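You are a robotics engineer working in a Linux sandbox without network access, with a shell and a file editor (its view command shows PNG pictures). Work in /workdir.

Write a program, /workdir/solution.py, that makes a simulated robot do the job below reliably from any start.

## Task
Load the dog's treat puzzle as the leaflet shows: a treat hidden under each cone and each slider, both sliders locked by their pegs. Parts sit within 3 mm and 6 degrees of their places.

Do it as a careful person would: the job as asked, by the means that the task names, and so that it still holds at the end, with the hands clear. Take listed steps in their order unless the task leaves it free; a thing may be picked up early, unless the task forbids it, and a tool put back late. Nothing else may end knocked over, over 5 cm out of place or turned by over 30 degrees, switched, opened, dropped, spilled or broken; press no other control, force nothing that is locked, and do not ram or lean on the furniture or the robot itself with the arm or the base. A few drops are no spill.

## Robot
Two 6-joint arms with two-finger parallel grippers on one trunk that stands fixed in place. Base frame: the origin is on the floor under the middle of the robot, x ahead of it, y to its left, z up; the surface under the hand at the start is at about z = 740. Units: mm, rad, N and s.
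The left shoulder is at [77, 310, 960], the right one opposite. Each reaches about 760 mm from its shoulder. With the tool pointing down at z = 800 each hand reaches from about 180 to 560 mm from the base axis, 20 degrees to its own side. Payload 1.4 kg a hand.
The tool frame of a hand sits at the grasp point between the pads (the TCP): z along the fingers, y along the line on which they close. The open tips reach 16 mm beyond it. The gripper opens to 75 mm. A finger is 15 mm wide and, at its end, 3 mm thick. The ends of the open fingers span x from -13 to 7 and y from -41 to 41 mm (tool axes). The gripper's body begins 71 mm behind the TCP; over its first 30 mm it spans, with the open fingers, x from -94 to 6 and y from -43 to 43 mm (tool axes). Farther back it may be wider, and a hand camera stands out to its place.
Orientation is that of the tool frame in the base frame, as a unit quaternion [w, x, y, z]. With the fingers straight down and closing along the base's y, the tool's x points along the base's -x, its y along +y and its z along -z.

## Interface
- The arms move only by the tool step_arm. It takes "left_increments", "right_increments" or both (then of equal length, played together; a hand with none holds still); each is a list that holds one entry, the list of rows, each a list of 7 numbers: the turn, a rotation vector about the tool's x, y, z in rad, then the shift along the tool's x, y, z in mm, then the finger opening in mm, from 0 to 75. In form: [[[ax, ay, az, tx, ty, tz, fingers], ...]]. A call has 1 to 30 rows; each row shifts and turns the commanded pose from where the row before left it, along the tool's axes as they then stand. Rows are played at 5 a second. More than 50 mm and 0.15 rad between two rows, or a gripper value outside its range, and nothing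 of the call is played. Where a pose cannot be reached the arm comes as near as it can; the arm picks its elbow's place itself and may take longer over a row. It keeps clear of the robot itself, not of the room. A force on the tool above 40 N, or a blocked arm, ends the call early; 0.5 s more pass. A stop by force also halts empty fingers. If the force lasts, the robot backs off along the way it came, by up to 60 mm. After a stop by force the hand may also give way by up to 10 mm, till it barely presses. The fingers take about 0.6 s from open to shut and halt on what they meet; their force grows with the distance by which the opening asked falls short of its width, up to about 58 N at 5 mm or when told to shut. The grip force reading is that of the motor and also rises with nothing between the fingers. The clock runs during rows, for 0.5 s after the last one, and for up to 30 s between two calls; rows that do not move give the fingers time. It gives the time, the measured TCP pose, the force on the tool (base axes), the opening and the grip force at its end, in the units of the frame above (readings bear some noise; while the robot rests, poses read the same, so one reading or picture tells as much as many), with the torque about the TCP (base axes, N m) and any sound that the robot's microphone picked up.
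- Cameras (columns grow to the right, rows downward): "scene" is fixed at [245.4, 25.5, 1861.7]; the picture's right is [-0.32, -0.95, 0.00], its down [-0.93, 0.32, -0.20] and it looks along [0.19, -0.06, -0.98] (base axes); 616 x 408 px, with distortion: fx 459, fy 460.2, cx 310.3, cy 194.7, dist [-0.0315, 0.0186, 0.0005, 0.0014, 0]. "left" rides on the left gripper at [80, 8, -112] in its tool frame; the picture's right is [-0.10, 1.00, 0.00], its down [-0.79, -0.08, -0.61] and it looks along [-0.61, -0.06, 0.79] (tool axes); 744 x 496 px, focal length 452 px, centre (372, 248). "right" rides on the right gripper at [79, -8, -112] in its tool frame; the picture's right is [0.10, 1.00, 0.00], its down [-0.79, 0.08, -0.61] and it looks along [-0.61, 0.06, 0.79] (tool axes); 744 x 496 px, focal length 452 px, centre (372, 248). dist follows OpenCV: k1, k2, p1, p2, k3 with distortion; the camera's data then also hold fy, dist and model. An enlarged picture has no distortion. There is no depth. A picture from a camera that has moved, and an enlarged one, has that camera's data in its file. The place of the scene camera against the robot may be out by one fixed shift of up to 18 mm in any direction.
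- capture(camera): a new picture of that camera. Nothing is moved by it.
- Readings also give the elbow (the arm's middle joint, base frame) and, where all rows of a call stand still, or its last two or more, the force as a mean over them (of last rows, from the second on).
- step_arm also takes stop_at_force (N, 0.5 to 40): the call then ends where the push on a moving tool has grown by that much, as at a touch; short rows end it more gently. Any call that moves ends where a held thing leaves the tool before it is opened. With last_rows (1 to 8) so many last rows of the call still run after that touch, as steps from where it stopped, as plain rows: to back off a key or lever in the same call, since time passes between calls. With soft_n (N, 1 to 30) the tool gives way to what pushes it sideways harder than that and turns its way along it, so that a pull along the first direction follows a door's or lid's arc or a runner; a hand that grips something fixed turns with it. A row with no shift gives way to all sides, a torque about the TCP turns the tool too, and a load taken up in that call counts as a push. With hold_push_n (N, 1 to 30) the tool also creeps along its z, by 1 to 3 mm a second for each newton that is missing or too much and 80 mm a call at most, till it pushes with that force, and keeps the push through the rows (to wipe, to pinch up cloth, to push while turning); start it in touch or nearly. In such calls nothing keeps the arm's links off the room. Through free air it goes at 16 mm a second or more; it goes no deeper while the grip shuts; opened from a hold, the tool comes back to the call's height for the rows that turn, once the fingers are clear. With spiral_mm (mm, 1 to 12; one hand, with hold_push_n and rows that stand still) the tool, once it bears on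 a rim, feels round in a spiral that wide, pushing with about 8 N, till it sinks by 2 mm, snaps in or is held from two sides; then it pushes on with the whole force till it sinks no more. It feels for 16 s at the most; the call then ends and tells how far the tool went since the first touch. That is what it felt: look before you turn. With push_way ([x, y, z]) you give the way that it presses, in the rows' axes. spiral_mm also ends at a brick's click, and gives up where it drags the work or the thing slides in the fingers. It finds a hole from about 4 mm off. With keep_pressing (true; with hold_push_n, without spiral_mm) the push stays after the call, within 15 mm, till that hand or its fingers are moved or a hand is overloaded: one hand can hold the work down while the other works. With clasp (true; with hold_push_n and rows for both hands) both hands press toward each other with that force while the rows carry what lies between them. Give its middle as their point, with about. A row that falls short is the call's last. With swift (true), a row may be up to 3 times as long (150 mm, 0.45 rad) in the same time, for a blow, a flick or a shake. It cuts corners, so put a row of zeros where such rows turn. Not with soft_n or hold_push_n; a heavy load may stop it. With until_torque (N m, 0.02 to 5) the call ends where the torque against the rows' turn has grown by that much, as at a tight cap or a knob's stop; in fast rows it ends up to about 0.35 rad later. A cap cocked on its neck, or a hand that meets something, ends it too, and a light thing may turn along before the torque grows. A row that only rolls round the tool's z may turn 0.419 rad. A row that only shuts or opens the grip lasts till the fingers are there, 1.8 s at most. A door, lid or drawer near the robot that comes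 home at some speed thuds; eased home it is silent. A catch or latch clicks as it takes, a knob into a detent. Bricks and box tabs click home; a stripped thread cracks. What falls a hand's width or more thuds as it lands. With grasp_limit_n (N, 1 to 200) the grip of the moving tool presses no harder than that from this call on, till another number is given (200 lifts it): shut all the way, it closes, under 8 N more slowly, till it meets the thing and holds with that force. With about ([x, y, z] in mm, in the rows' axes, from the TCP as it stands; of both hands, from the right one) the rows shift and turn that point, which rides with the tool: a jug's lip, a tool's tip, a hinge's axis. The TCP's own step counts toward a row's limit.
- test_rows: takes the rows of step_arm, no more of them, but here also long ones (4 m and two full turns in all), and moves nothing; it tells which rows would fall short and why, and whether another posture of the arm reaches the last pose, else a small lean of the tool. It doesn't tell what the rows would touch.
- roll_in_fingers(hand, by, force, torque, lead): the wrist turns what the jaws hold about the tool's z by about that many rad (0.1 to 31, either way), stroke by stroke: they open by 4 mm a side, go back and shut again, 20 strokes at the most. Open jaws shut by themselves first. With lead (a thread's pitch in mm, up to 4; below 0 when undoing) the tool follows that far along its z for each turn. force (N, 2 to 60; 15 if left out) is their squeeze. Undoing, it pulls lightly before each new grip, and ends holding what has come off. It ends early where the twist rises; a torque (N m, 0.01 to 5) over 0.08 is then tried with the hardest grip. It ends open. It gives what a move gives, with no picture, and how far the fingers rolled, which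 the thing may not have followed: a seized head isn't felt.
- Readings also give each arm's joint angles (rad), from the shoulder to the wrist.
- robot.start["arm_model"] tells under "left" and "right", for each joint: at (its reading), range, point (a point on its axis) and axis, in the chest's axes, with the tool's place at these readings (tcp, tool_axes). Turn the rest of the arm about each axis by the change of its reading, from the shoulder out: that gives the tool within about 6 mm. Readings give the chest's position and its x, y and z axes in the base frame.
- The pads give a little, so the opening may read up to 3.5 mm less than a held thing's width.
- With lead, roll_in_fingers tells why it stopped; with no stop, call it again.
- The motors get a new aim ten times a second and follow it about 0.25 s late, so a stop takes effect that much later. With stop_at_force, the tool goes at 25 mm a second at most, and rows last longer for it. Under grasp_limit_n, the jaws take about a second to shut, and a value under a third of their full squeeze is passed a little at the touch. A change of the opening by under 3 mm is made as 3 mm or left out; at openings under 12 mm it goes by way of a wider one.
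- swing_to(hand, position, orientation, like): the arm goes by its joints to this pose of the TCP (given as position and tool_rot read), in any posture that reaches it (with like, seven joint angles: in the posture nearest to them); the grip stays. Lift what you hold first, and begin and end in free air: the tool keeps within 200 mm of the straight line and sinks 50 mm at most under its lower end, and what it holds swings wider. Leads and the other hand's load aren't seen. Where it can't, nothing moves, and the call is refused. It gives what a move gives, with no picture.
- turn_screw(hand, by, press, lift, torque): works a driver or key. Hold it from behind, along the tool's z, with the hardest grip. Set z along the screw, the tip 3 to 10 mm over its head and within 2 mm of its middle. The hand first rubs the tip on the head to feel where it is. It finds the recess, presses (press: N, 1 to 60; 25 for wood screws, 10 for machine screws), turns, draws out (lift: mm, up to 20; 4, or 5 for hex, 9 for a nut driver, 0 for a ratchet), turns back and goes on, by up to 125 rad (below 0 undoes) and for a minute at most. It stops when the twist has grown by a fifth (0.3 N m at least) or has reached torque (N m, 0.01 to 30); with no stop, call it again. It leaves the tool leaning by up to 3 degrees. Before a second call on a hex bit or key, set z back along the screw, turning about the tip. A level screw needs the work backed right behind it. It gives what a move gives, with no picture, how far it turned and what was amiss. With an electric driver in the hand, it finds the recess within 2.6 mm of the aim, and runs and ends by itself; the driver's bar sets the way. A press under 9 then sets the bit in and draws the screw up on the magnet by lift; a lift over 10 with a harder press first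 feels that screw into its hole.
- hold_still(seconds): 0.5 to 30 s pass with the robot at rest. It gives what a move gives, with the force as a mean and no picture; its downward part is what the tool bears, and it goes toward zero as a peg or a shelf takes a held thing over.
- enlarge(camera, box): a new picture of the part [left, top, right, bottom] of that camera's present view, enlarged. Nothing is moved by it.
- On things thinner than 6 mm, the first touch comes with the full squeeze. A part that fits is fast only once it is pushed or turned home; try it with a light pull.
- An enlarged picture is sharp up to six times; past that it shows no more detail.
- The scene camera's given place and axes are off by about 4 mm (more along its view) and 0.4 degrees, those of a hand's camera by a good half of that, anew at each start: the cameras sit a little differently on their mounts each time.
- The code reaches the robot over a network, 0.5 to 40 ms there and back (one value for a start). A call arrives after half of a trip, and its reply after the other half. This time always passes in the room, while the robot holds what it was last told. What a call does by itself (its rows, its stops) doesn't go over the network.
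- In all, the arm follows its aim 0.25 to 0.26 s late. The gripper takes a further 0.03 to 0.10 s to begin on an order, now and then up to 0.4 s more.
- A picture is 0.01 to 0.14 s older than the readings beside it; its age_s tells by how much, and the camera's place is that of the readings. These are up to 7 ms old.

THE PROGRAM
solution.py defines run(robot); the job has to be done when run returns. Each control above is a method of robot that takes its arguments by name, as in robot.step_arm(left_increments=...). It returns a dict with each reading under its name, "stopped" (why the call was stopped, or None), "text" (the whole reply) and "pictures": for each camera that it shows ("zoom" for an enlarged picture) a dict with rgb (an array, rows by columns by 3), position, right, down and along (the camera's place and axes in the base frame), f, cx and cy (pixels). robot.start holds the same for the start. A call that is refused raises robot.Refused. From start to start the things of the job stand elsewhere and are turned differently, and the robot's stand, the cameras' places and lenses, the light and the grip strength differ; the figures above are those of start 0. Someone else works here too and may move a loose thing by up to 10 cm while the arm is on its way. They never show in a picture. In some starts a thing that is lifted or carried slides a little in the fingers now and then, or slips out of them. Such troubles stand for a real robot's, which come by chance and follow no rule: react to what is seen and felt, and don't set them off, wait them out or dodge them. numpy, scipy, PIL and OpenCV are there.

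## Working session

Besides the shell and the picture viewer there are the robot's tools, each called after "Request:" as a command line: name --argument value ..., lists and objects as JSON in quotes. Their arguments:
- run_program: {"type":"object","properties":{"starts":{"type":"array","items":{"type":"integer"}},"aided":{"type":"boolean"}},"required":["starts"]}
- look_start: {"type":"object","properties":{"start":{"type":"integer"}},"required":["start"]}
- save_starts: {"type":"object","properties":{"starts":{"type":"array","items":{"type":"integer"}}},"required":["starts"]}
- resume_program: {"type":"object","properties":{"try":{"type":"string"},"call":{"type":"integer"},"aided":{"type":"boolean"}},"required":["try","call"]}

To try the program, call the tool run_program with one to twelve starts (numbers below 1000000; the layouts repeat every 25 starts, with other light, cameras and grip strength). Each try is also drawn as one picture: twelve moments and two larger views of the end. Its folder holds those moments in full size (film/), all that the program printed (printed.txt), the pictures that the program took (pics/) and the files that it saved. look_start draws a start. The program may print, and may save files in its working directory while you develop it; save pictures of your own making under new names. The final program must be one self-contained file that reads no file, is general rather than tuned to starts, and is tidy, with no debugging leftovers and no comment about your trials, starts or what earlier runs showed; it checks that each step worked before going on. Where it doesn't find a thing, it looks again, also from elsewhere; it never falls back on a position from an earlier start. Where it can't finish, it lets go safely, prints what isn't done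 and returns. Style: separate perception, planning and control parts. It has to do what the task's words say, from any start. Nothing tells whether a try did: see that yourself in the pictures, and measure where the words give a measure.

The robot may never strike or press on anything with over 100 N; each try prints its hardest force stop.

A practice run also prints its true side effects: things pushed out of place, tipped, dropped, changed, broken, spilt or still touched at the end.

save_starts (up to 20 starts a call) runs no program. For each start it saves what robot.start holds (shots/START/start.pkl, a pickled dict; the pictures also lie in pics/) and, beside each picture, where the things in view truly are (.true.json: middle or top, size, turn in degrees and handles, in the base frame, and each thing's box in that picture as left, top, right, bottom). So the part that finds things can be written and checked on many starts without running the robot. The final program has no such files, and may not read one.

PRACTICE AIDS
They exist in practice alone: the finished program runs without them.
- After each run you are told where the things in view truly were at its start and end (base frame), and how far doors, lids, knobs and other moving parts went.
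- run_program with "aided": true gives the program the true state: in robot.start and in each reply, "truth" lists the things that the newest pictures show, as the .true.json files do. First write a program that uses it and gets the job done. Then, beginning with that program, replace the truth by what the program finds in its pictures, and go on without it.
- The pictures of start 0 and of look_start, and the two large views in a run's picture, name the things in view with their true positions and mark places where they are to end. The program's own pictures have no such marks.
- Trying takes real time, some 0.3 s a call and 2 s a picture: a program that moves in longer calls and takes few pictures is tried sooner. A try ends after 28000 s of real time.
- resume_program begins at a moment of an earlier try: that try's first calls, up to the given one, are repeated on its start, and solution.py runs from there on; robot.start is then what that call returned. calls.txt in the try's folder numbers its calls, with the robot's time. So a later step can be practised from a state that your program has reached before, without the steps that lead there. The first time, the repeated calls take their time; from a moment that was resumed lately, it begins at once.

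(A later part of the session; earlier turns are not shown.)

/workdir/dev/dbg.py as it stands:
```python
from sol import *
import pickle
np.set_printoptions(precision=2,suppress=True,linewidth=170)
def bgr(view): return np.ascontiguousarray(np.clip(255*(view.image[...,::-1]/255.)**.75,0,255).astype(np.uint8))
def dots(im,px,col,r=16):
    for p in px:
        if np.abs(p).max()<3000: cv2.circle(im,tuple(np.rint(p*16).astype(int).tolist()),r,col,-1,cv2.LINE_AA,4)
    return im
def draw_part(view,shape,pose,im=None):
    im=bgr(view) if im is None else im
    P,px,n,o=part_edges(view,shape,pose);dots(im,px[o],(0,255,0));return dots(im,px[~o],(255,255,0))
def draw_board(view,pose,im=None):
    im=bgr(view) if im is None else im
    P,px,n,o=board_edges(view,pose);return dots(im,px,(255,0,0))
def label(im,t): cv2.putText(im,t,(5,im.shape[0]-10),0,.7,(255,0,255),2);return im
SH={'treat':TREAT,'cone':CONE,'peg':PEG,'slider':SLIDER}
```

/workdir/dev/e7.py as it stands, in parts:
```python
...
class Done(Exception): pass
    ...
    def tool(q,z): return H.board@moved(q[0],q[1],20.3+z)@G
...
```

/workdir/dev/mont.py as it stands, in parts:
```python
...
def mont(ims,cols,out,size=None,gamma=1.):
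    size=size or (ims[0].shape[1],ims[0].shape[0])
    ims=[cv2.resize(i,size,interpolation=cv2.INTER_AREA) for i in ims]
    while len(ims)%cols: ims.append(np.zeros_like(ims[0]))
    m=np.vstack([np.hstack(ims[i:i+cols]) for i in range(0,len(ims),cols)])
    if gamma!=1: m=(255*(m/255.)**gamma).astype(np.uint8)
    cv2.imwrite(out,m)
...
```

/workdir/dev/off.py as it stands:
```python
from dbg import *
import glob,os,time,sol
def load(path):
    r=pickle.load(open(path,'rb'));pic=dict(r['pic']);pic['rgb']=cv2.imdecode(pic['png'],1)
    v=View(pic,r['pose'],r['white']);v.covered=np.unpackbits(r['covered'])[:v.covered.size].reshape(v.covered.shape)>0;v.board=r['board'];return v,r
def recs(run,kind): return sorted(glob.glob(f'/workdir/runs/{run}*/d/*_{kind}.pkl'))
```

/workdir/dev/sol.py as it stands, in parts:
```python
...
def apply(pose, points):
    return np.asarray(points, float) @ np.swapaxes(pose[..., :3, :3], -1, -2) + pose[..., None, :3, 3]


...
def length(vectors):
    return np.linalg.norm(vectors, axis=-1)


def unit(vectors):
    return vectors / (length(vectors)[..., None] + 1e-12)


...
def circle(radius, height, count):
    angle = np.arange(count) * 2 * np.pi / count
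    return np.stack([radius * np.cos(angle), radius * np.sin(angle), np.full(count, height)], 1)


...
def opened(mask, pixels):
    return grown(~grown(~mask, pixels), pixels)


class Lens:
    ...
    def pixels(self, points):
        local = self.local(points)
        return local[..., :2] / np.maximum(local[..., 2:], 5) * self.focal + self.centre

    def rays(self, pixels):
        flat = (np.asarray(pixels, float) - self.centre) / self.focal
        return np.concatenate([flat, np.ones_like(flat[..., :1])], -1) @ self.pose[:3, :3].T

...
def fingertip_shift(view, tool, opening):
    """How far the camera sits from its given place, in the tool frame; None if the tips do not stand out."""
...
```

View /tmp/m.png

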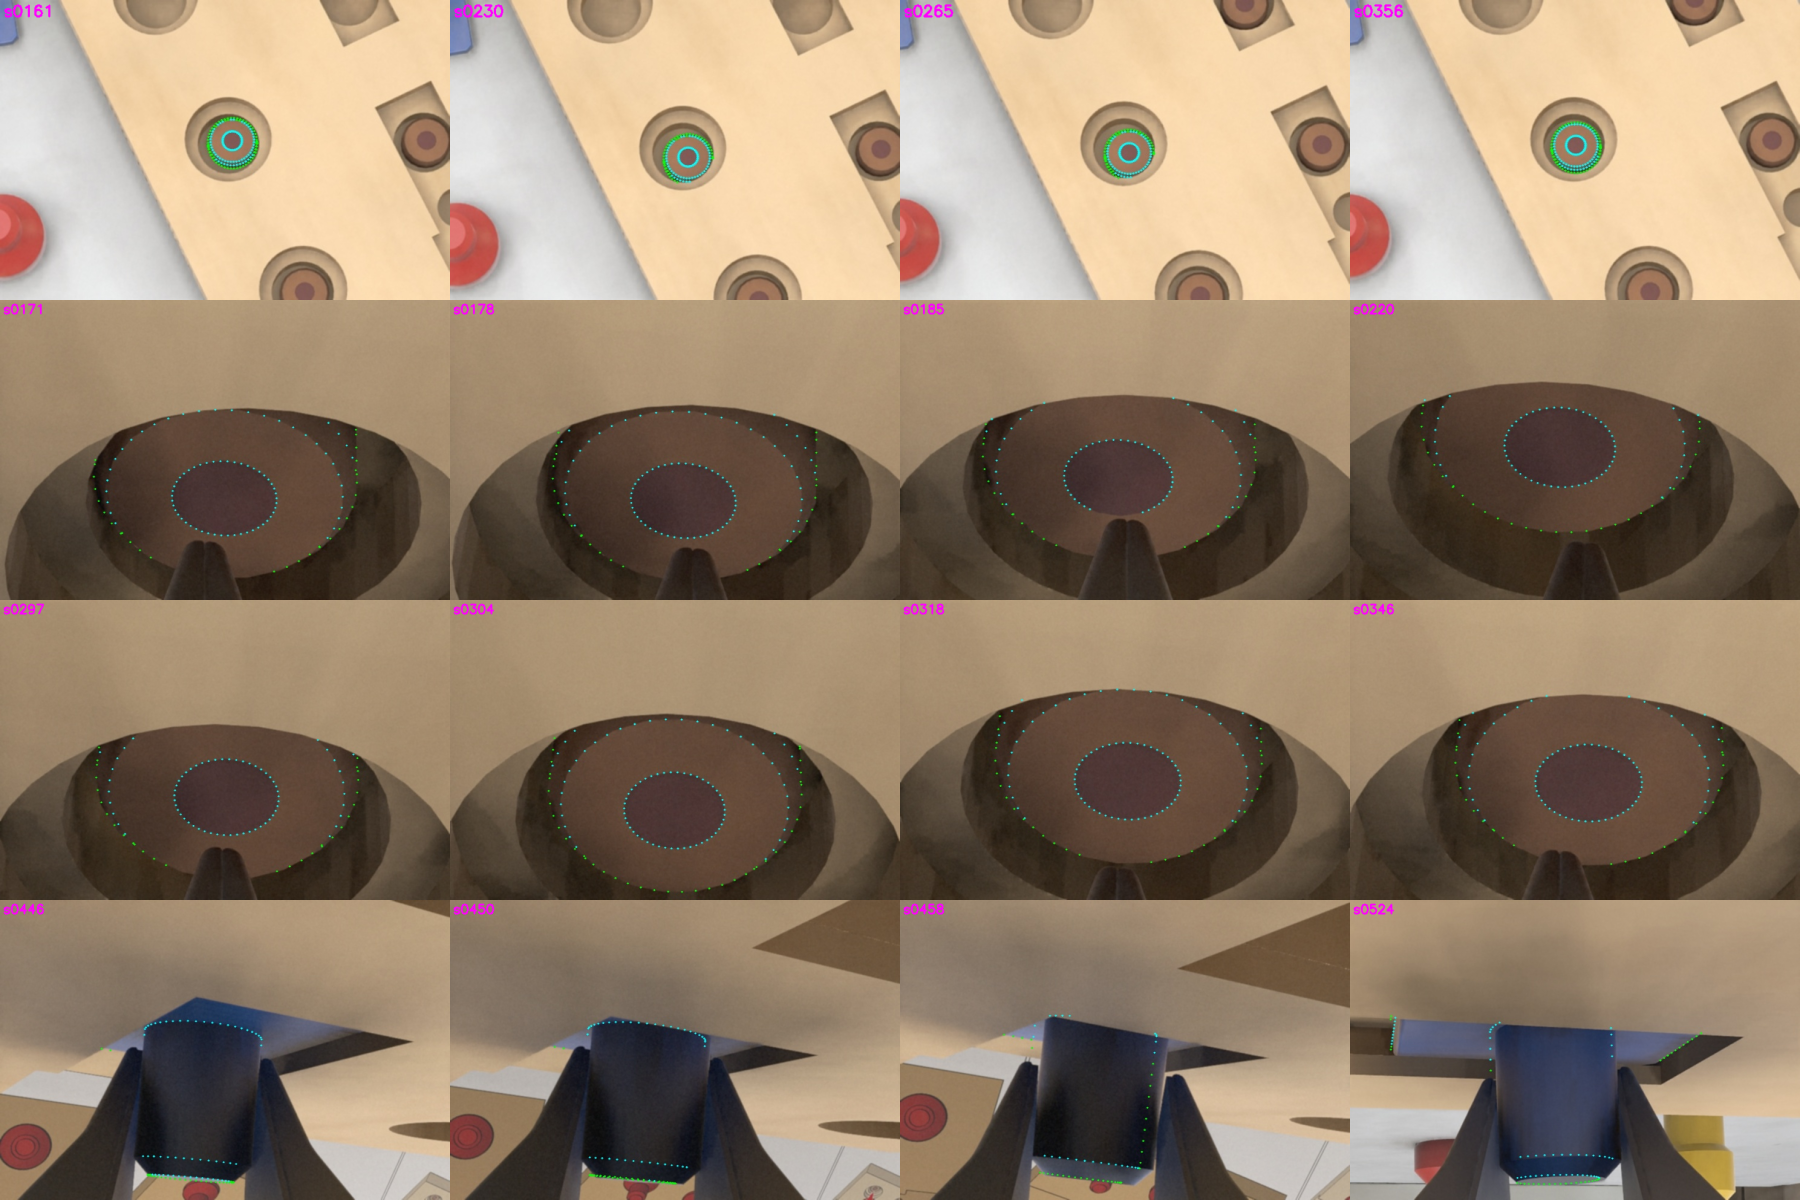

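```bash
cd /workdir/dev && cat mont.py; sed -i 's/^\(if __name__.*\)$/\1\n    import os;sys.argv[4:]=[f for f in sys.argv[4:] if os.path.exists(f)]/' mont.py; cd ../runs; ls 029_start6/pics | tail -n 5; ls 029_start6/pics | grep right.png | tail -n 3; rm /tmp/m.png; python3 ../dev/mont.py /tmp/m.png 3 660 029_start4/d/0006_scene.jpg 029_start4/d/0011_board.jpg $(ls 029_start2/d/022*_scene.jpg | head -1) 029_start3/d/0754_board.jpg  $(ls 029_start6/d/025*_scene.jpg|head -1) $(ls 029_start6/pics/*right.png | tail -n 1); ls -la /tmp/m.png
```

```text
import cv2,numpy as np,sys,glob
def mont(ims,cols,out,size=None,gamma=1.):
    size=size or (ims[0].shape[1],ims[0].shape[0])
    ims=[cv2.resize(i,size,interpolation=cv2.INTER_AREA) for i in ims]
    while len(ims)%cols: ims.append(np.zeros_like(ims[0]))
    m=np.vstack([np.hstack(ims[i:i+cols]) for i in range(0,len(ims),cols)])
    if gamma!=1: m=(255*(m/255.)**gamma).astype(np.uint8)
    cv2.imwrite(out,m)
if __name__=='__main__':
    fs=sys.argv[4:]
    ims=[]
    for f in fs:
        im=cv2.imread(f); cv2.putText(im,f.split('/')[-1][:-4],(5,22),0,.7,(255,0,255),2); ims.append(im)
    w=int(sys.argv[3])
    mont(ims,int(sys.argv[2]),sys.argv[1],(w,int(w*ims[0].shape[0]/ims[0].shape[1])))
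358_zoom.png
359_zoom.json
359_zoom.png
363_right.json
363_right.png
335_right.png
349_right.png
363_right.png
-rw-r--r-- 1 agent agent 2317824 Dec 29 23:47 /tmp/m.png
```

View /tmp/m.png

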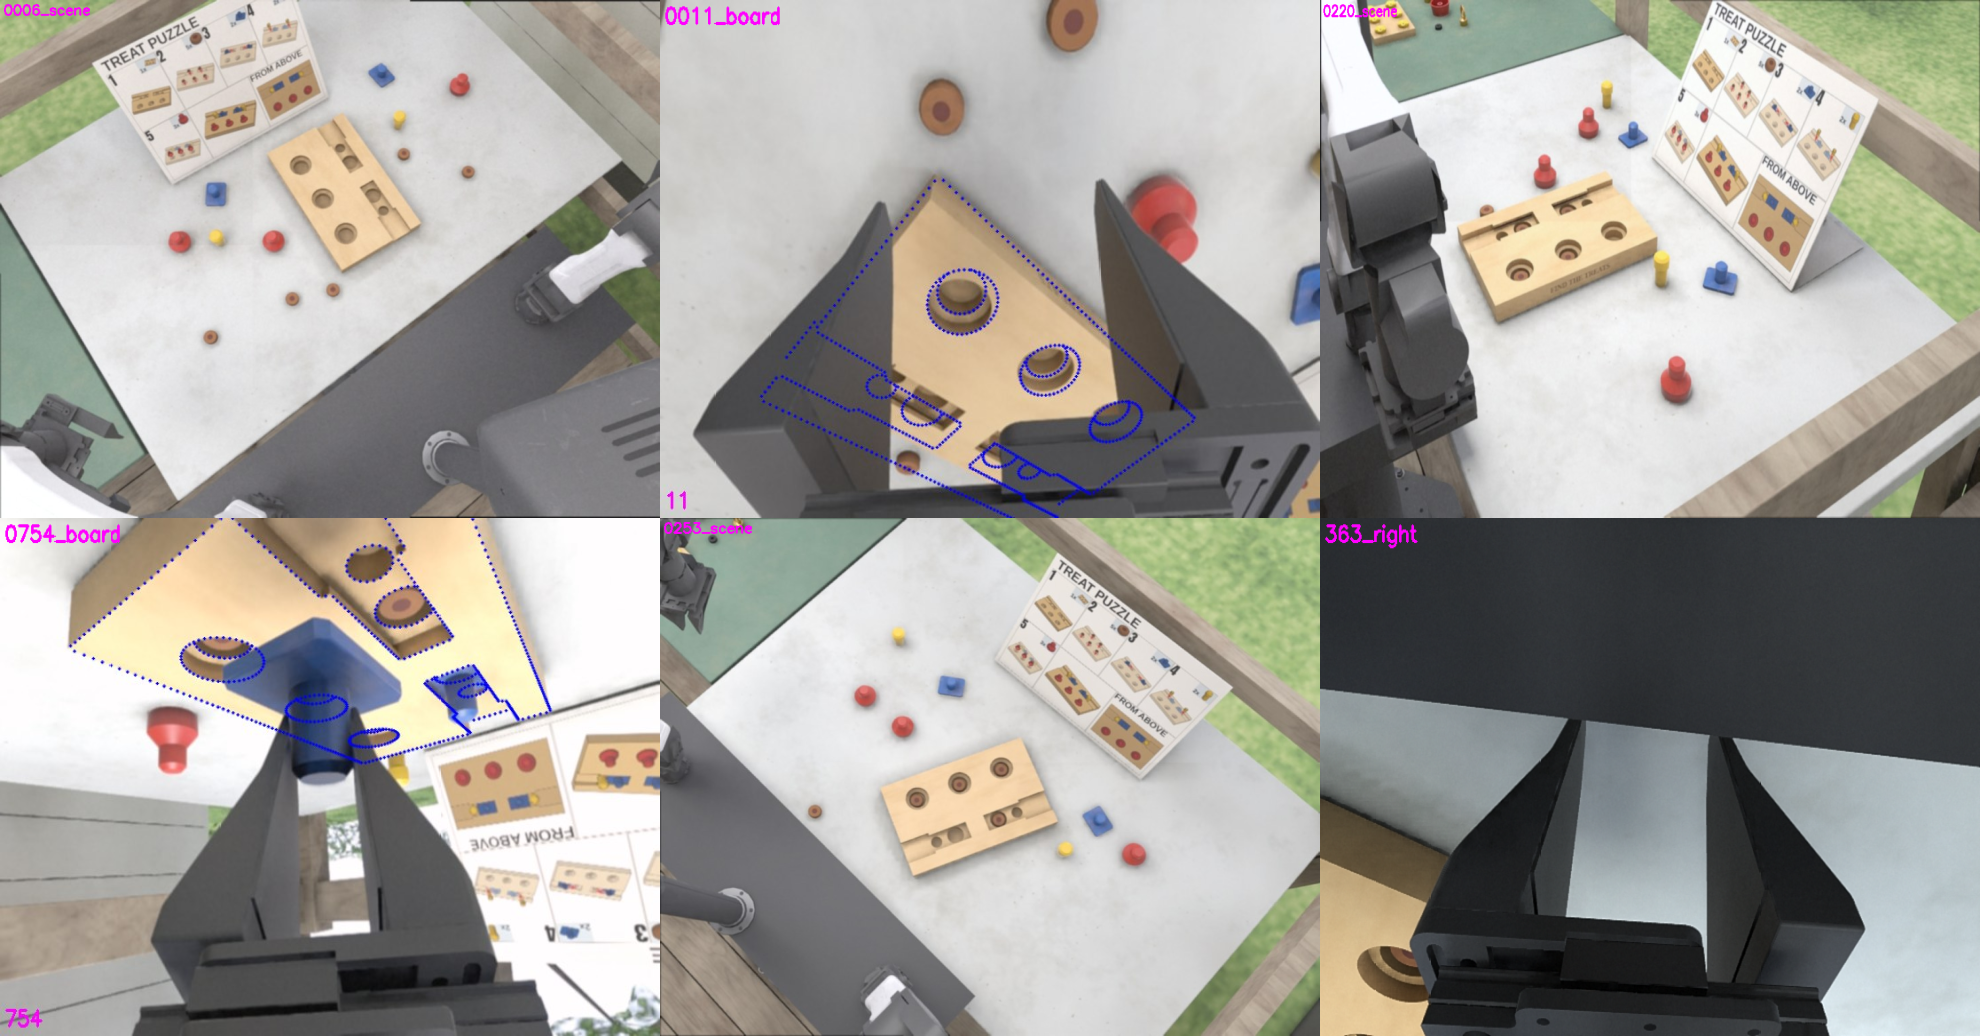

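```bash
cd /workdir/runs && for s in 1 3 2 5 6; do echo == $s; grep -E "STROKING|seated hand treat|SURVEY|TRUTH" 029_start$s/log.txt | awk '/STROKING/{p=1} /SURVEY/{if(p){sub(/.*placed/,"placed");print};next} /TRUTH/{if(p){print substr($0,1,250)};p=0;next} p{print}' | sed 's/seated hand treat//; s/score.*cov//' | cut -c1-220 | head -44; done
```

```text
== 1
[210] STROKING treat under slider 2 right 17 -0.0
[220]   112/125  0.93 [47.51 46.71  8.31] 0.0
[227]   109/125  0.94 [47.55 46.73  8.27] 0.0
[234]   117/128  0.92 [47.55 46.73  8.28] 0.0
[241]   116/129  0.92 [47.57 46.73  8.26] 0.0
[248]   118/129  0.94 [47.51 46.73  8.28] 0.0
[255]   117/131  0.92 [47.6  46.78  8.26] 0.0
[262]   118/129  0.92 [47.55 46.72  8.27] 0.0
[269]   118/129  0.94 [47.54 46.72  8.28] 0.0
placed t[0.  0.7] t[-1.8 -0.8] t[-1.1 -0.8] t[-1.7  1.2] t[-0.4 -3.1]
[280]   TRUTH board [450.0, -116.0, 756.0] -17.0 treat [-49.   50.9  14. ] t0; treat [  0.6 -50.   14. ] t0; treat [47.4 46.9 14. ] t0; treat [ 93.9 -50.8  14. ] t0; treat [-96.2 -51.4  14. ] t0
[280] STROKING treat under slider 2 right 17 -0.0
[290]   104/116  0.95 [47.51 46.72  8.28] 0.0
[297]   116/128  0.94 [47.54 46.74  8.29] 0.0
[304]   116/129  0.92 [47.59 46.81  8.24] 0.0
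[311]   115/127  0.94 [47.52 46.76  8.28] 0.0
[318]   117/129  0.92 [47.57 46.76  8.26] 0.0
[325]   113/128  0.94 [47.52 46.75  8.29] 0.0
[332]   118/129  0.92 [47.54 46.75  8.26] 0.0
[339]   113/129  0.94 [47.57 46.75  8.24] 0.0
placed t[0.  0.7] t[-1.8 -0.8] t[-1.1 -0.8] t[-1.7  1.2] t[-0.5 -3.1]
[350]   TRUTH board [450.0, -116.0, 756.0] -17.0 treat [-49.   50.9  14. ] t0; treat [  0.6 -50.   14. ] t0; treat [47.4 46.9 14. ] t0; treat [ 93.9 -50.8  14. ] t0; treat [-96.2 -51.4  14. ] t0
[350] STROKING treat under slider 2 right 17 -0.0
[360]   107/122  0.94 [47.55 46.74  8.28] 0.0
[367]   115/130  0.92 [47.56 46.75  8.27] 0.0
[374]   118/129  0.92 [47.57 46.74  8.27] 0.0
[381]   115/129  0.94 [47.55 46.75  8.27] -0.0
[388]   113/129  0.92 [47.54 46.75  8.28] 0.0
[395]   116/129  0.92 [47.55 46.74  8.27] 0.0
[402]   115/131  0.92 [47.62 46.81  8.24] 0.0
[409]   108/126  0.94 [47.53 46.76  8.26] 0.0
placed t[0.  0.7] t[-1.8 -0.8] t[-1.1 -0.8] t[-1.7  1.2] t[-0.5 -3.1]
[420]   TRUTH board [450.0, -116.0, 756.0] -17.0 treat [-49.   50.9  14. ] t0; treat [  0.6 -50.   14. ] t0; treat [47.4 46.9 14. ] t0; treat [ 93.9 -50.8  14. ] t0; treat [-96.2 -51.4  14. ] t0
[420] STROKING treat under slider 2 right 17 -0.0
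[430]   104/119  0.95 [47.51 46.8   8.29] 0.0
[437]   106/118  0.95 [47.51 46.8   8.27] 0.0
[444]   118/126  0.94 [47.56 46.82  8.27] 0.0
[451]   113/129  0.92 [47.58 46.82  8.26] 0.0
[458]   117/131  0.95 [47.59 46.81  8.28] 0.0
[465]   119/131  0.95 [47.55 46.81  8.29] 0.0
[472]   116/130  0.95 [47.57 46.8   8.3 ] 0.0
[479]   117/130  0.94 [47.56 46.8   8.28] 0.0
placed t[-0.   0.7] t[-1.8 -0.8] t[-1.1 -0.8] t[-1.7  1.2] t[-0.4 -3. ]
[490]   TRUTH board [450.0, -116.0, 756.0] -17.0 treat [-49.   50.9  14. ] t0; treat [  0.6 -50.   14. ] t0; treat [47.4 46.9 14. ] t0; treat [ 93.9 -50.8  14. ] t0; treat [-96.2 -51.4  14. ] t0
== 3
[173] STROKING treat under slider 1 right 17 -0.0
[183]   111/124  0.94 [-49.23  48.1    8.29] 0.0
[190]   119/134  0.94 [-49.26  48.12   8.29] 0.0
[197]   120/134  0.97 [-49.22  48.11   8.29] 0.0
[204]   118/134  0.94 [-49.23  48.12   8.27] 0.0
[211]   117/134  0.94 [-49.27  48.11   8.29] 0.0
[218]   117/133  0.96 [-49.27  48.11   8.28] 0.0
[225]   119/134  0.97 [-49.23  48.11   8.27] 0.0
[232]   117/134  0.94 [-49.28  48.12   8.29] 0.0
placed t[-1.2  0.2] t[-0.6 -0.6] t[-0.6  0.3] t[-1. -2.]
[243]   TRUTH board [483.0, -124.0, 756.0] -4.0 treat [ -0.4 -51.2  14. ] t0; treat [-49.4  47.7  14. ] t0; treat [ 94.7 -49.5  14. ] t0; treat [-95.7 -50.8  14. ] t0
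[243] STROKING treat under slider 1 right 17 -0.0
[253]   106/127  0.94 [-49.1   48.2    8.29] 0.0
[260]   121/137  0.94 [-49.09  48.22   8.29] 0.0
[267]   118/136  0.94 [-49.1   48.21   8.29] 0.0
[274]   119/137  0.94 [-49.09  48.2    8.28] 0.0
[281]   126/138  0.92 [-49.11  48.23   8.28] 0.0
[288]   122/136  0.94 [-49.15  48.23   8.31] 0.0
[295]   118/137  0.94 [-49.13  48.22   8.29] 0.0
[302]   124/136  0.94 [-49.15  48.22   8.29] 0.0
placed t[-1.2  0.2] t[-0.6 -0.6] t[-0.6  0.3] t[-0.8 -1.8]
[313]   TRUTH board [483.0, -124.0, 756.0] -4.0 treat [ -0.4 -51.2  14. ] t0; treat [-49.4  47.7  14. ] t0; treat [ 94.7 -49.5  14. ] t0; treat [-95.7 -50.8  14. ] t0
[362] STROKING treat under slider 2 right 17 10.0
[372]   109/117  0.94 [47.42 46.87  8.3 ] 0.0
[379]   118/128  0.96 [47.58 46.93  8.28] 0.0
[386]   119/129  0.94 [47.61 46.97  8.26] 0.0
[393]   122/131  0.94 [47.63 47.    8.26] 0.0
[400]   119/131  0.94 [47.63 46.99  8.27] 0.0
[407]   118/131  0.94 [47.62 47.01  8.27] 0.0
[414]   121/131  0.94 [47.64 46.99  8.25] 0.0
[421]   118/131  0.94 [47.62 46.99  8.27] 0.0
placed t[-1.2  0.2] t[-0.6 -0.6] t[-0.6  0.2] t[-0.9 -1.9] t[-0.5 -3.2]
[433]   TRUTH board [483.0, -124.0, 756.0] -4.0 treat [ -0.4 -51.2  14. ] t0; treat [47.9 46.5 14. ] t0; treat [-49.4  47.7  14. ] t0; treat [ 94.7 -49.5  14. ] t0; treat [-95.7 -50.8  14. ] t0
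[433] STROKING treat under slider 2 right 17 10.0
[443]   108/119  0.94 [47.52 46.82  8.3 ] 0.0
[450]   120/128  0.94 [47.61 46.96  8.28] 0.0
[457]   115/129  0.94 [47.61 46.98  8.28] 0.0
[464]   116/131  0.94 [47.63 47.01  8.27] 0.0
[471]   119/131  0.94 [47.61 46.99  8.26] 0.0
[478]   124/131  0.94 [47.62 46.97  8.26] 0.0
[485]   124/131  0.94 [47.62 46.98  8.27] 0.0
[492]   116/131  0.94 [47.61 46.99  8.26] 0.0
placed t[-1.2  0.2] t[-0.6 -0.6] t[-0.6  0.2] t[-0.9 -1.9] t[-0.5 -3.2]
[504]   TRUTH board [483.0, -124.0, 756.0] -4.0 treat [ -0.4 -51.2  14. ] t0; treat [47.9 46.5 14. ] t0; treat [-49.4  47.7  14. ] t0; treat [ 94.7 -49.5  14. ] t0; treat [-95.7 -50.8  14. ] t0
== 2
[78] STROKING treat under slider 2 right 17 -0.0
[88]   106/127  0.93 [47.63 51.65  8.29] 0.0
[95]   97/125  0.90 [50.05 47.33  8.31] 0.0
[102]   113/136  0.89 [49.62 48.99  8.3 ] 0.0
[109]   106/131  0.94 [47.44 51.1   8.29] -0.0
placed t[-0.6  0.7]
[117]   TRUTH board [425.0, -155.0, 756.0] -1.0 treat [48.1 50.8 14. ] t0
== 5
[151] STROKING treat under cone 2 left 17 90.0
[161]   78/86  0.98 [  0.86 -52.08   8.28] -0.0
[168]   108/119  0.98 [ -0.73 -50.3    8.3 ] -0.0
placed t[-0.8 -0.6] t[-0.1  0.7] t[-0.5 -0. ]
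[177]   TRUTH board [419.0, -113.0, 756.0] -176.0 treat [-48.7  49.5  14. ] t0; treat [ -1.5 -50.   14. ] t0; treat [ 94.8 -49.7  14. ] t0
== 6
[114] STROKING treat under slider 1 right 17 170.0
[124]   96/109  0.91 [-47.87  53.52   8.29] 0.0
[131]   104/121  0.94 [-47.99  53.12   8.28] 0.0
[138]   116/134  0.89 [-48.65  50.48   8.29] 0.0
placed t[ 0.3 -0.1] t[-0.8  0.5]
[146]   TRUTH board [434.0, -164.0, 756.0] 155.0 treat [-48.7  50.1  14. ] t0; treat [  1.3 -50.1  14. ] t0
[215] STROKING treat under cone 1 right 17 180.0
[225]   87/99  0.91 [-93.33 -49.92   8.31] 0.0
[232]   106/119  0.98 [-98.08 -51.08   8.29] 0.0
[239]   122/139  0.99 [-97.38 -50.59   8.28] 0.0
[246]   111/122  0.97 [-95.85 -49.95   8.29] 0.0
placed t[ 0.3 -0.1] t[-0.8  0.5] t[ 1.7 -0. ] t[-1.1  0. ]
[257]   TRUTH board [434.0, -164.0, 756.0] 155.0 treat [-48.7  50.1  14. ] t0; treat [ 97.1 -49.6  14. ] t0; treat [  1.3 -50.1  14. ] t0; treat [-95.3 -51.1  14. ] t0
```

```bash
cd /workdir/runs && grep -H " tips " 029_start[12356]/log.txt; sed -n '/^\[210\] STROK/,/^\[234\]/p' 029_start1/log.txt | grep -v "fit board" | cut -c1-150;  sed -n '/^\[78\] STROK/,/^\[96\]/p' 029_start2/log.txt | grep -v "fit board" | cut -c1-150; cat ../dev/e7.py ../dev/e8.py | head -80
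```

```text
029_start1/log.txt:[9]  tips None
029_start1/log.txt:[24]  tips None
029_start2/log.txt:[9]  tips [-3.11 -2.73  5.24]
029_start2/log.txt:[23]  tips [-1.19  3.24 -0.78]
029_start3/log.txt:[9]  tips [-2.63  2.27  1.69]
029_start3/log.txt:[23]  tips None
029_start5/log.txt:[9]  tips [-1.41  2.24  2.92]
029_start5/log.txt:[23]  tips None
029_start6/log.txt:[9]  tips [ 2.77 -2.36  0.76]
029_start6/log.txt:[23]  tips None
[210] STROKING treat under slider 2 right 17 -0.0
[210] CENTRE_TREAT
[212]   step r n=4 t=300  F=[-1.5 -1.7 -0.3] w=0.0 g=19.5 lag [-2.28 -0.33 -0.12] q [27. 50. 64. 52. 12. 44.]
[214]   step r n=12 t=303  F=[ 1.1  0.  -0.3] w=0.0 g=19.2 lag [-0.06 -1.11  0.23] q [26. 53. 71. 42. 12. 44.]
[216]   step r n=7 t=305  F=[ 2.5  1.  -1. ] w=0.0 g=19.5 lag [ 0.81 -0.06 -0.03] q [26. 54. 71. 41. 12. 44.]
[217]   step r n=10 t=308  F=[-1.6 -1.5 -0.1] w=0.0 g=19.7 lag [ 1.97 -0.12  1.22] q [27. 56. 67. 43. 12. 44.]
[218]   step r n=6 t=309  F=[ 0.7  0.3 -0.3] w=0.0 g=19.3 lag [ 1.13 -0.09 -1.07] q [27. 56. 65. 45. 12. 44.]
[220]  seated hand treat 112/125 score 103 cov 0.93 [47.51 46.71  8.31] 0.0
[221]   step r n=6 t=312  F=[ 0.9  1.1 -0.1] w=0.0 g=19.4 lag [ 0.22  0.99 -0.13] q [26. 53. 71. 42. 12. 43.]
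[223]   step r n=7 t=314  F=[-0.2 -0.4  1. ] w=0.0 g=19.9 lag [1.35 0.59 0.65] q [26. 54. 72. 41. 12. 43.]
[224]   step r n=18 t=318  F=[-4.2 -2.  -0.1] w=0.0 g=19.5 lag [0.39 0.11 0.38] q [27. 57. 65. 44. 12. 44.]
[225]   step r n=6 t=319  F=[ 1.2 -0.3  0.2] w=0.0 g=19.6 lag [ 0.63 -0.09 -2.46] q [27. 56. 65. 45. 12. 44.]
[227]  seated hand treat 109/125 score 98 cov 0.94 [47.55 46.73  8.27] 0.0
[228]   step r n=6 t=322  F=[ 1.5  0.9 -0.7] w=0.0 g=20.4 lag [-0.18 -1.43 -1.91] q [26. 53. 72. 41. 12. 43.]
[230]   step r n=6 t=323  F=[-1.   0.2  0.4] w=0.0 g=19.8 lag [1.05 0.12 0.9 ] q [26. 53. 72. 40. 12. 43.]
[231]   step r n=18 t=328  F=[-1.1 -2.2 -0.5] w=0.0 g=19.2 lag [ 2.16 -0.45  0.29] q [27. 57. 66. 43. 12. 44.]
[232]   step r n=6 t=329  F=[-0.1 -1.1 -1. ] w=0.0 g=19.6 lag [ 1.73  0.81 -0.76] q [27. 57. 64. 45. 12. 44.]
[234]  seated hand treat 117/128 score 104 cov 0.92 [47.55 46.73  8.28] 0.0
[78] STROKING treat under slider 2 right 17 -0.0
[78] CENTRE_TREAT
[80]   step r n=9 t=124  F=[ 0.  -0.2 -0.2] w=0.0 g=16.2 lag [-2.93 -1.04  2.59] q [25. 40. 83. 41.  5. 25.]
[82]   step r n=13 t=127  F=[-1.9 -0.7  0. ] w=0.0 g=15.8 lag [1.94 0.81 0.03] q [25. 47. 85. 33.  5. 25.]
[84]   step r n=7 t=129  F=[-0.6  0.1  3. ] w=0.0 g=15.7 lag [ 0.53 -0.14  2.13] q [26. 47. 86. 32.  5. 25.]
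[85]   step r n=10 t=132  F=[-0.6  0.7  0.8] w=0.0 g=16.6 lag [-0.37  4.01  2.36] q [25. 46. 87. 30.  4. 25.]
[86]   step r n=6 t=133  F=[-1.   0.   0.6] w=0.0 g=15.7 lag [-1.19  0.4  -0.82] q [25. 45. 87. 31.  4. 25.]
[88]  seated hand treat 106/127 score 94 cov 0.93 [47.63 51.65  8.29] 0.0
[89]   step r n=5 t=136  F=[-0.9 -0.8  1. ] w=0.0 g=16.0 lag [-1.82 -0.67  1.54] q [26. 45. 87. 32.  5. 26.]
[91]   step r n=8 t=138  F=[1.1 0.  2.7] w=0.0 g=16.4 lag [-0.41 -0.6   1.86] q [26. 47. 86. 32.  5. 26.]
[92]   step r n=18 t=142  F=[3.2 2.  2.8] w=0.0 g=16.2 lag [0.64 5.57 2.22] q [24. 46. 87. 30.  3. 24.]
[93]   step r n=6 t=144  F=[ 1.5  0.7 -0.3] w=0.0 g=16.0 lag [-0.69  0.5  -1.82] q [24. 45. 87. 31.  3. 24.]
[95]  seated hand treat 97/125 score 94 cov 0.90 [50.05 47.33  8.31] 0.0
[96]   step r n=5 t=146  F=[ 0.1  0.2 -0.3] w=0.0 g=16.8 lag [0.2  0.31 0.46] q [23. 46. 86. 32.  5. 24.]
from trc import *
class Done(Exception): pass
def exp(_,H,slot):
    a=H.arm
    a.set_opening(0,grasp_limit_n=20)
    home=slot.home[:3,3]
    def see(g):
        H.track_board();p=H.measure(TREAT,H.board@moved(*g[:2],8.3),[.01,.01,.01,2,2,.3]);return (inverse(H.board)@p)[:3,3]
    p=see(home)
    print('bearing on board',np.degrees(bearing(inverse(H.board)@a.pose)))
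    best=[]
    for tl in (.3,.4):
      for az in AZIMUTHS:
        G=pointing(az,tl)@moved(-5.5,0,-TIP);pts=apply(moved(home[0],home[1],20.3)@G,finger_points(0,(0,2,4,6,8,10,12,15,19,25)))
        m=max([m for m in range(0,14) if (BOARD.surface(pts,m)<pts[:,2]+.1).all()] or [-1])
        s=H.planner.strain(H.hand,(H.board@moved(home[0],home[1],20.3)@G)[None])[0]
        best.append((s-.1*m,m,tl,az))
    _,m,tl,az=min(best);print('margin',m,tl,np.degrees(az));G=pointing(az,tl)@moved(-5.5,0,-TIP);R=turned(Z,az)[:3,:3].T
    def tool(q,z): return H.board@moved(q[0],q[1],20.3+z)@G
    a.move(raised(a.pose,20));a.move(tool(p,35),rest=2);a.move(tool(p,5),stride=5,rest=2);a.resync();H.find_board();p=see(p)
    F=H.board[:3,:3]@R.T
    for press,L,n,hold in ((.7,16,10,0),(.7,16,28,0),(2.5,18,10,0),(2.5,18,28,0),(1.5,8,6,5),(5,22,20,0)):
        for d in ((1,0),(-1,0),(0,1),(0,-1)):
          try:
            d=np.r_[d,0]
            q=p-R.T@d*7;p0=p
            a.move(tool(q,4),stride=4,rest=1);a.resync()
            a.move(tool(q,-press),stride=1.5,rest=1);l0=(a.reading-a.command)[2,3];r0=a.reading
            cm=a.command;c1=moved(*F@d*L)@cm;a.play(list(straight(cm,c1,n+1)[1:]));r1=a.reading;f=a.read('contact_force')
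            if hold: a.wait(5*hold)
            a.play(list(straight(c1,raised(a.reading,7),6)[1:]));a.resync();p=see(p)
            print(press,L,n,d[:2],'lag',l0.round(1),'tip',(F.T@(r1-r0)[:3,3]).round(1),'F',(F.T@f).round(1),'moved',(R@(p-p0))[:2].round(1),'off',(R@(p-home))[:2].round(1))
          except Setback as e: print(press,L,e)
    a.move(raised(a.pose,60));raise Done
wrap(Handler,'place',exp)
def run(robot):
    try: sol.run(Proxy(robot))
    except Done: pass
from trc import *
def run(robot):
    robot=Proxy(robot);job=Job(robot)
    ready(job,['right']);job.park();job.survey()
    H=job.handlers['right'];a=H.arm;out=[]
    th=min((t for t in job.world.loose if t.shape is TREAT),key=lambda t:length(t.pose[:2,3]-(440,-350)))
    def G(tl,az,tip=4):
        tl=np.radians(tl);return moved(0,0,tip+9*np.cos(tl)+(7 if tl>0 else -5)*np.sin(tl))@pointing(np.radians(az),tl)@moved(*-GRIP_POINT)
    H.pick(th,G(15,0));spot=moved(0,90,0)@th.pose
    a.move(raised(spot,20)@inverse(H.held.pose),rest=1);a.move(raised(spot,1)@inverse(H.held.pose),stride=5,rest=3);a.set_opening(45)
    def see(g,d=(3,3,1)):
        p=H.measure(TREAT,g,[.01,.01,.05,*d]);p[:3,:3]=np.eye(3);return p
    pose=see(spot,(3,3,2))
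    for name,tl,az,pitch,drop,tip in (('yaw-60',15,-60,0,10,4),('yaw+50',15,50,0,10,4),('drop0',15,0,0,0.3,4),('drop3',15,0,0,3.3,4),('p+30',0,0,30,0.3,6),('p-30',30,0,-30,0.3,6),('p+12',5,0,12,4,6)):
        grip=G(tl,az,tip);res=[]
        a.move(raised(a.pose,15));a.move(raised(pose@grip,10),rest=3);a.resync();pose=see(pose,(3,3,2))
        for k in range(14):
          try:
            if pitch: a.move(raised(pose@grip,6),rest=2);pose=see(pose,(2,2,2))
            a.move(pose@grip,stride=5,rest=2);a.set_opening(0,grasp_limit_n=3);H.held=Thing(TREAT,inverse(a.pose)@pose);H.held.pose[1,3]=0
            base=pose.copy();T=moved(0,0,6)@turned(Z,np.radians(az))@turned(Y,-np.radians(pitch))@turned(Z,-np.radians(az))@moved(0,0,-6)
            T=raised(T,drop-apply(T,TREAT.corners)[:,2].min())
            if pitch or drop<1: a.move(raised(base@T,5)@inverse(H.held.pose),stride=4,rest=0)
            a.move(base@T@inverse(H.held.pose),stride=3,rest=2);H.check_held()
            p0=a.pose@H.held.pose;c0=apply(p0,[(0,0,6)])[0];low=apply(p0,TREAT.corners)[:,2].min()
            a.set_opening(33);a.opening=45.;a.wait(1);H.held=None
            pose=see(moved(c0[0],c0[1],base[2,3]));d=turned(Z,-np.radians(az))[:3,:3]@(pose[:3,3]-c0)
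            res.append(f'{d[0]:.1f},{d[1]:.1f}({low-pose[2,3]:.0f})');a.resync()
          except Setback as e: res.append('lost');a.set_opening(45);H.held=None;pose=see(base,(5,5,1))
        print(name,*res)
```

```bash
cd /workdir/dev && cat > t6.py <<'E'
from off import *
ims=[]
for f in recs('029','tips')[:]:
    if 'start4' in f and '0009' not in f: continue
    v,r=load(f);im=bgr(v);tips=apply(r['tool'],[(5.5,s*r['opening']/2,TIP) for s in (1,-1)]);dots(im,v.pixels(tips),(0,0,255),48)
    s=fingertip_shift(v,r['tool'],r['opening']);label(im,f"{f.split('/')[3]} {s} f{v.focal:.0f}");p=f'/tmp/t{len(ims)}.jpg';cv2.imwrite(p,im);ims.append(p)
os.system('python3 mont.py /tmp/m.png 4 480 '+' '.join(ims))
E
python3 t6.py
```

```text
(no output)
```

View /tmp/m.png

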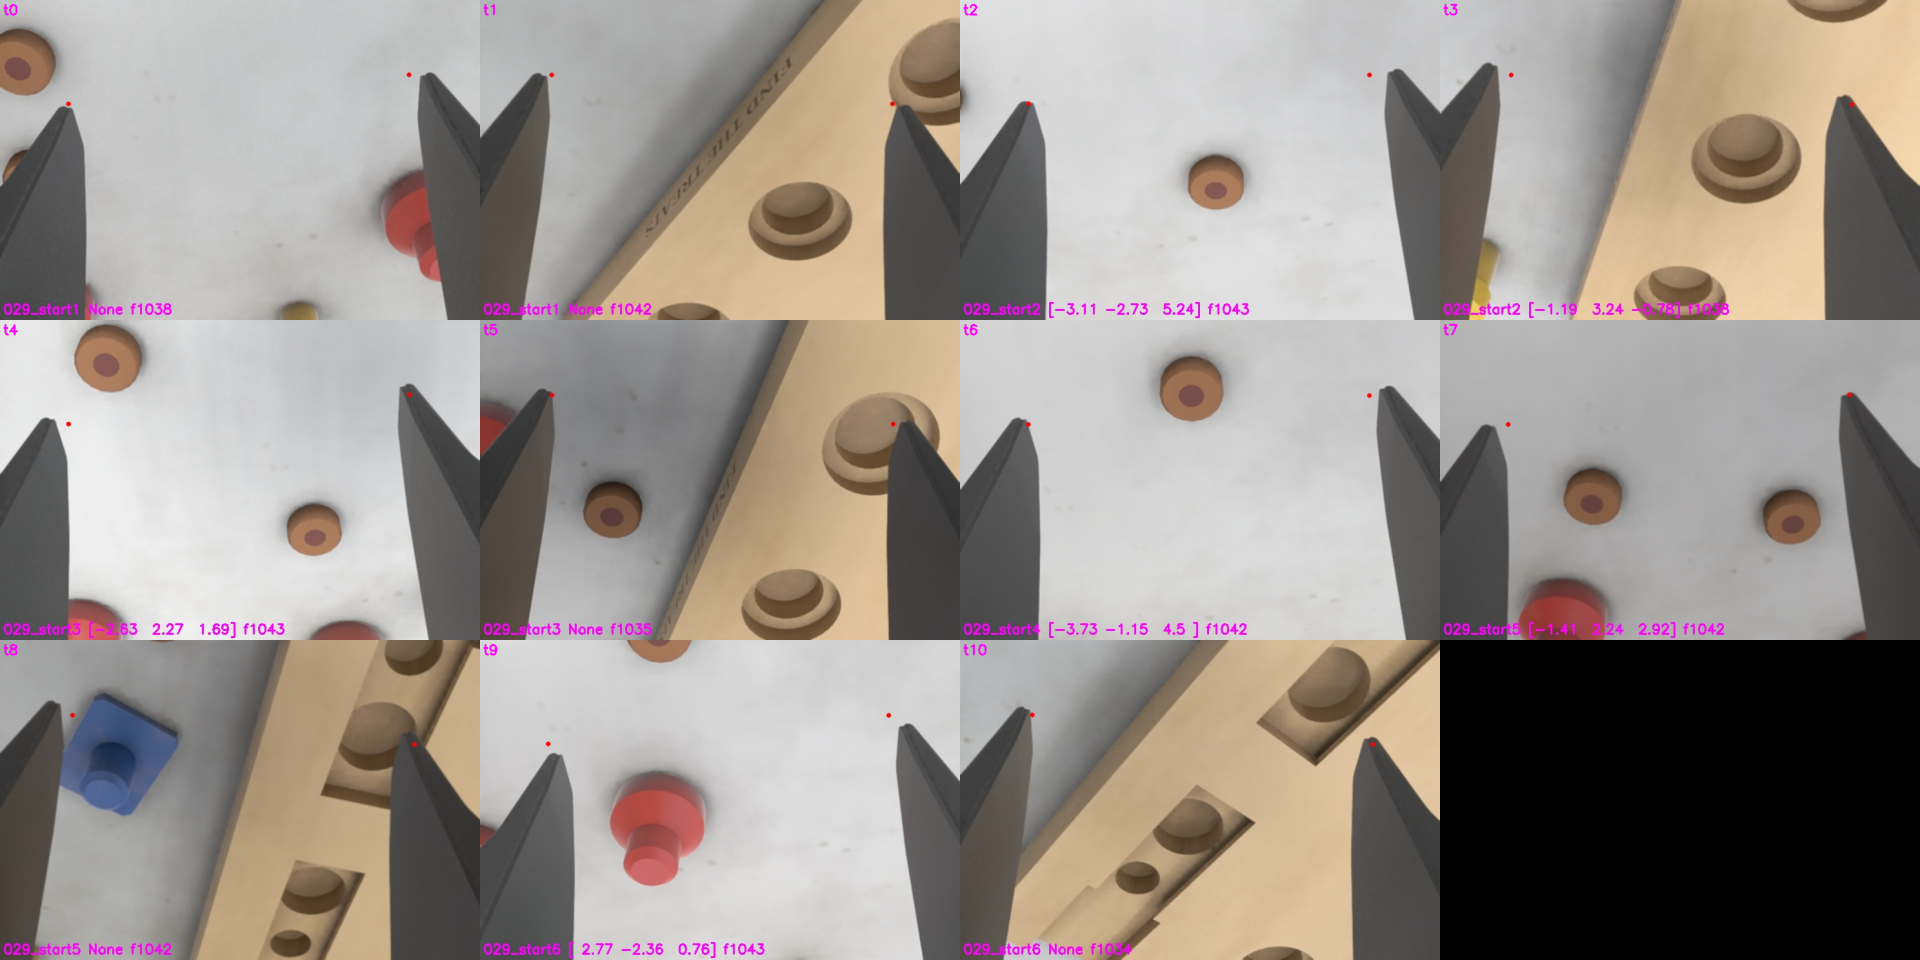

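```bash
cd /workdir/dev && cat > t6.py <<'E'
from off import *
ims=[]
for f in recs('02[69]','tips')[:]:
    if 'start4' in f and '0009' not in f: continue
    view,r=load(f);tool,opening=r['tool'],r['opening'];im=bgr(view)
    tips = apply(tool, [(5.5, side * opening / 2, TIP) for side in (1, -1)])
    pixels, reach = view.pixels(tips), view.focal / 22
    across = unit(pixels[0] - pixels[1])
    rows, columns = np.mgrid[:view.size[1], :view.size[0]]
    found = [];o=[]
    for pixel, side in zip(pixels, (1, -1)):
        near = np.hypot(columns - pixel[0], rows - pixel[1]) < reach
        dark, bright = np.percentile(view.light[near], (4, 70))
        finger = opened(view.light < np.log((np.exp(dark) + np.exp(bright)) / 2), 1) & near
        o+=[bright-dark,finger.sum() / near.sum()]
        spots = np.column_stack([columns[finger], rows[finger]])
        found.append(spots[np.argsort(spots @ (np.array([across[1], -across[0]]) * np.sign(across[0])
                                               - 0.7 * side * across))[-3:]].mean(0))
        c=cv2.resize(im[int(found[-1][1])-25:int(found[-1][1])+35,max(int(found[-1][0])-30,0):int(found[-1][0])+30],(240,240),interpolation=cv2.INTER_CUBIC);cv2.circle(c,(int((found[-1][0]%1+30.5)*4),int((found[-1][1]%1+25.5)*4)),2,(0,0,255),-1);ims.append(c)
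    squares = [np.eye(3) - np.outer(ray, ray) for ray in unit(view.rays(found))]
    eye = np.linalg.solve(sum(squares), sum(square @ tip for square, tip in zip(squares, tips)))
    miss = max(length(square @ (tip - eye)) for square, tip in zip(squares, tips))
    print(f.split('/')[3],np.array(o),round(miss,2),(eye - view.eye) @ tool[:3, :3],opening)
from mont import mont
mont(ims[-22:],8,'/tmp/m.png')
E
python3 t6.py
```

```text
026_start0 [1.05 0.1  1.41 0.38] 0.08 [-4.33 -3.23  4.45] 74.9
026_start0 [1.34 0.21 1.3  0.12] 0.04 [1.29 2.1  0.74] 74.9
026_start2 [1.02 0.1  1.42 0.27] 0.05 [-3.23 -2.69  5.35] 75.0
026_start2 [1.38 0.37 1.24 0.19] 0.14 [-1.19  3.24 -0.78] 75.0
029_start1 [1.25 0.14 1.3  0.22] 2.82 [-7.83 -0.36  8.96] 74.9
029_start1 [1.38 0.34 1.36 0.19] 3.36 [-5.23  0.38  3.21] 74.9
029_start2 [1.01 0.1  1.41 0.27] 0.1 [-3.11 -2.73  5.24] 75.0
029_start2 [1.38 0.37 1.25 0.19] 0.14 [-1.19  3.24 -0.78] 75.0
029_start3 [1.33 0.36 1.47 0.2 ] 0.24 [-2.63  2.27  1.69] 75.1
029_start3 [1.05 0.28 1.14 0.26] 1.44 [-4.54 -0.76  3.98] 75.1
029_start4 [1.32 0.21 1.38 0.3 ] 0.04 [-3.73 -1.15  4.5 ] 75.0
029_start5 [1.29 0.25 1.26 0.15] 0.05 [-1.41  2.24  2.92] 75.1
029_start5 [0.67 0.51 1.12 0.49] 0.38 [  1.89  -2.51 -13.69] 75.1
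029_start6 [1.24 0.08 1.26 0.14] 0.01 [ 2.77 -2.36  0.76] 75.0
029_start6 [1.42 0.41 1.29 0.26] 2.33 [ 0.19  2.22 -6.94] 75.0
```

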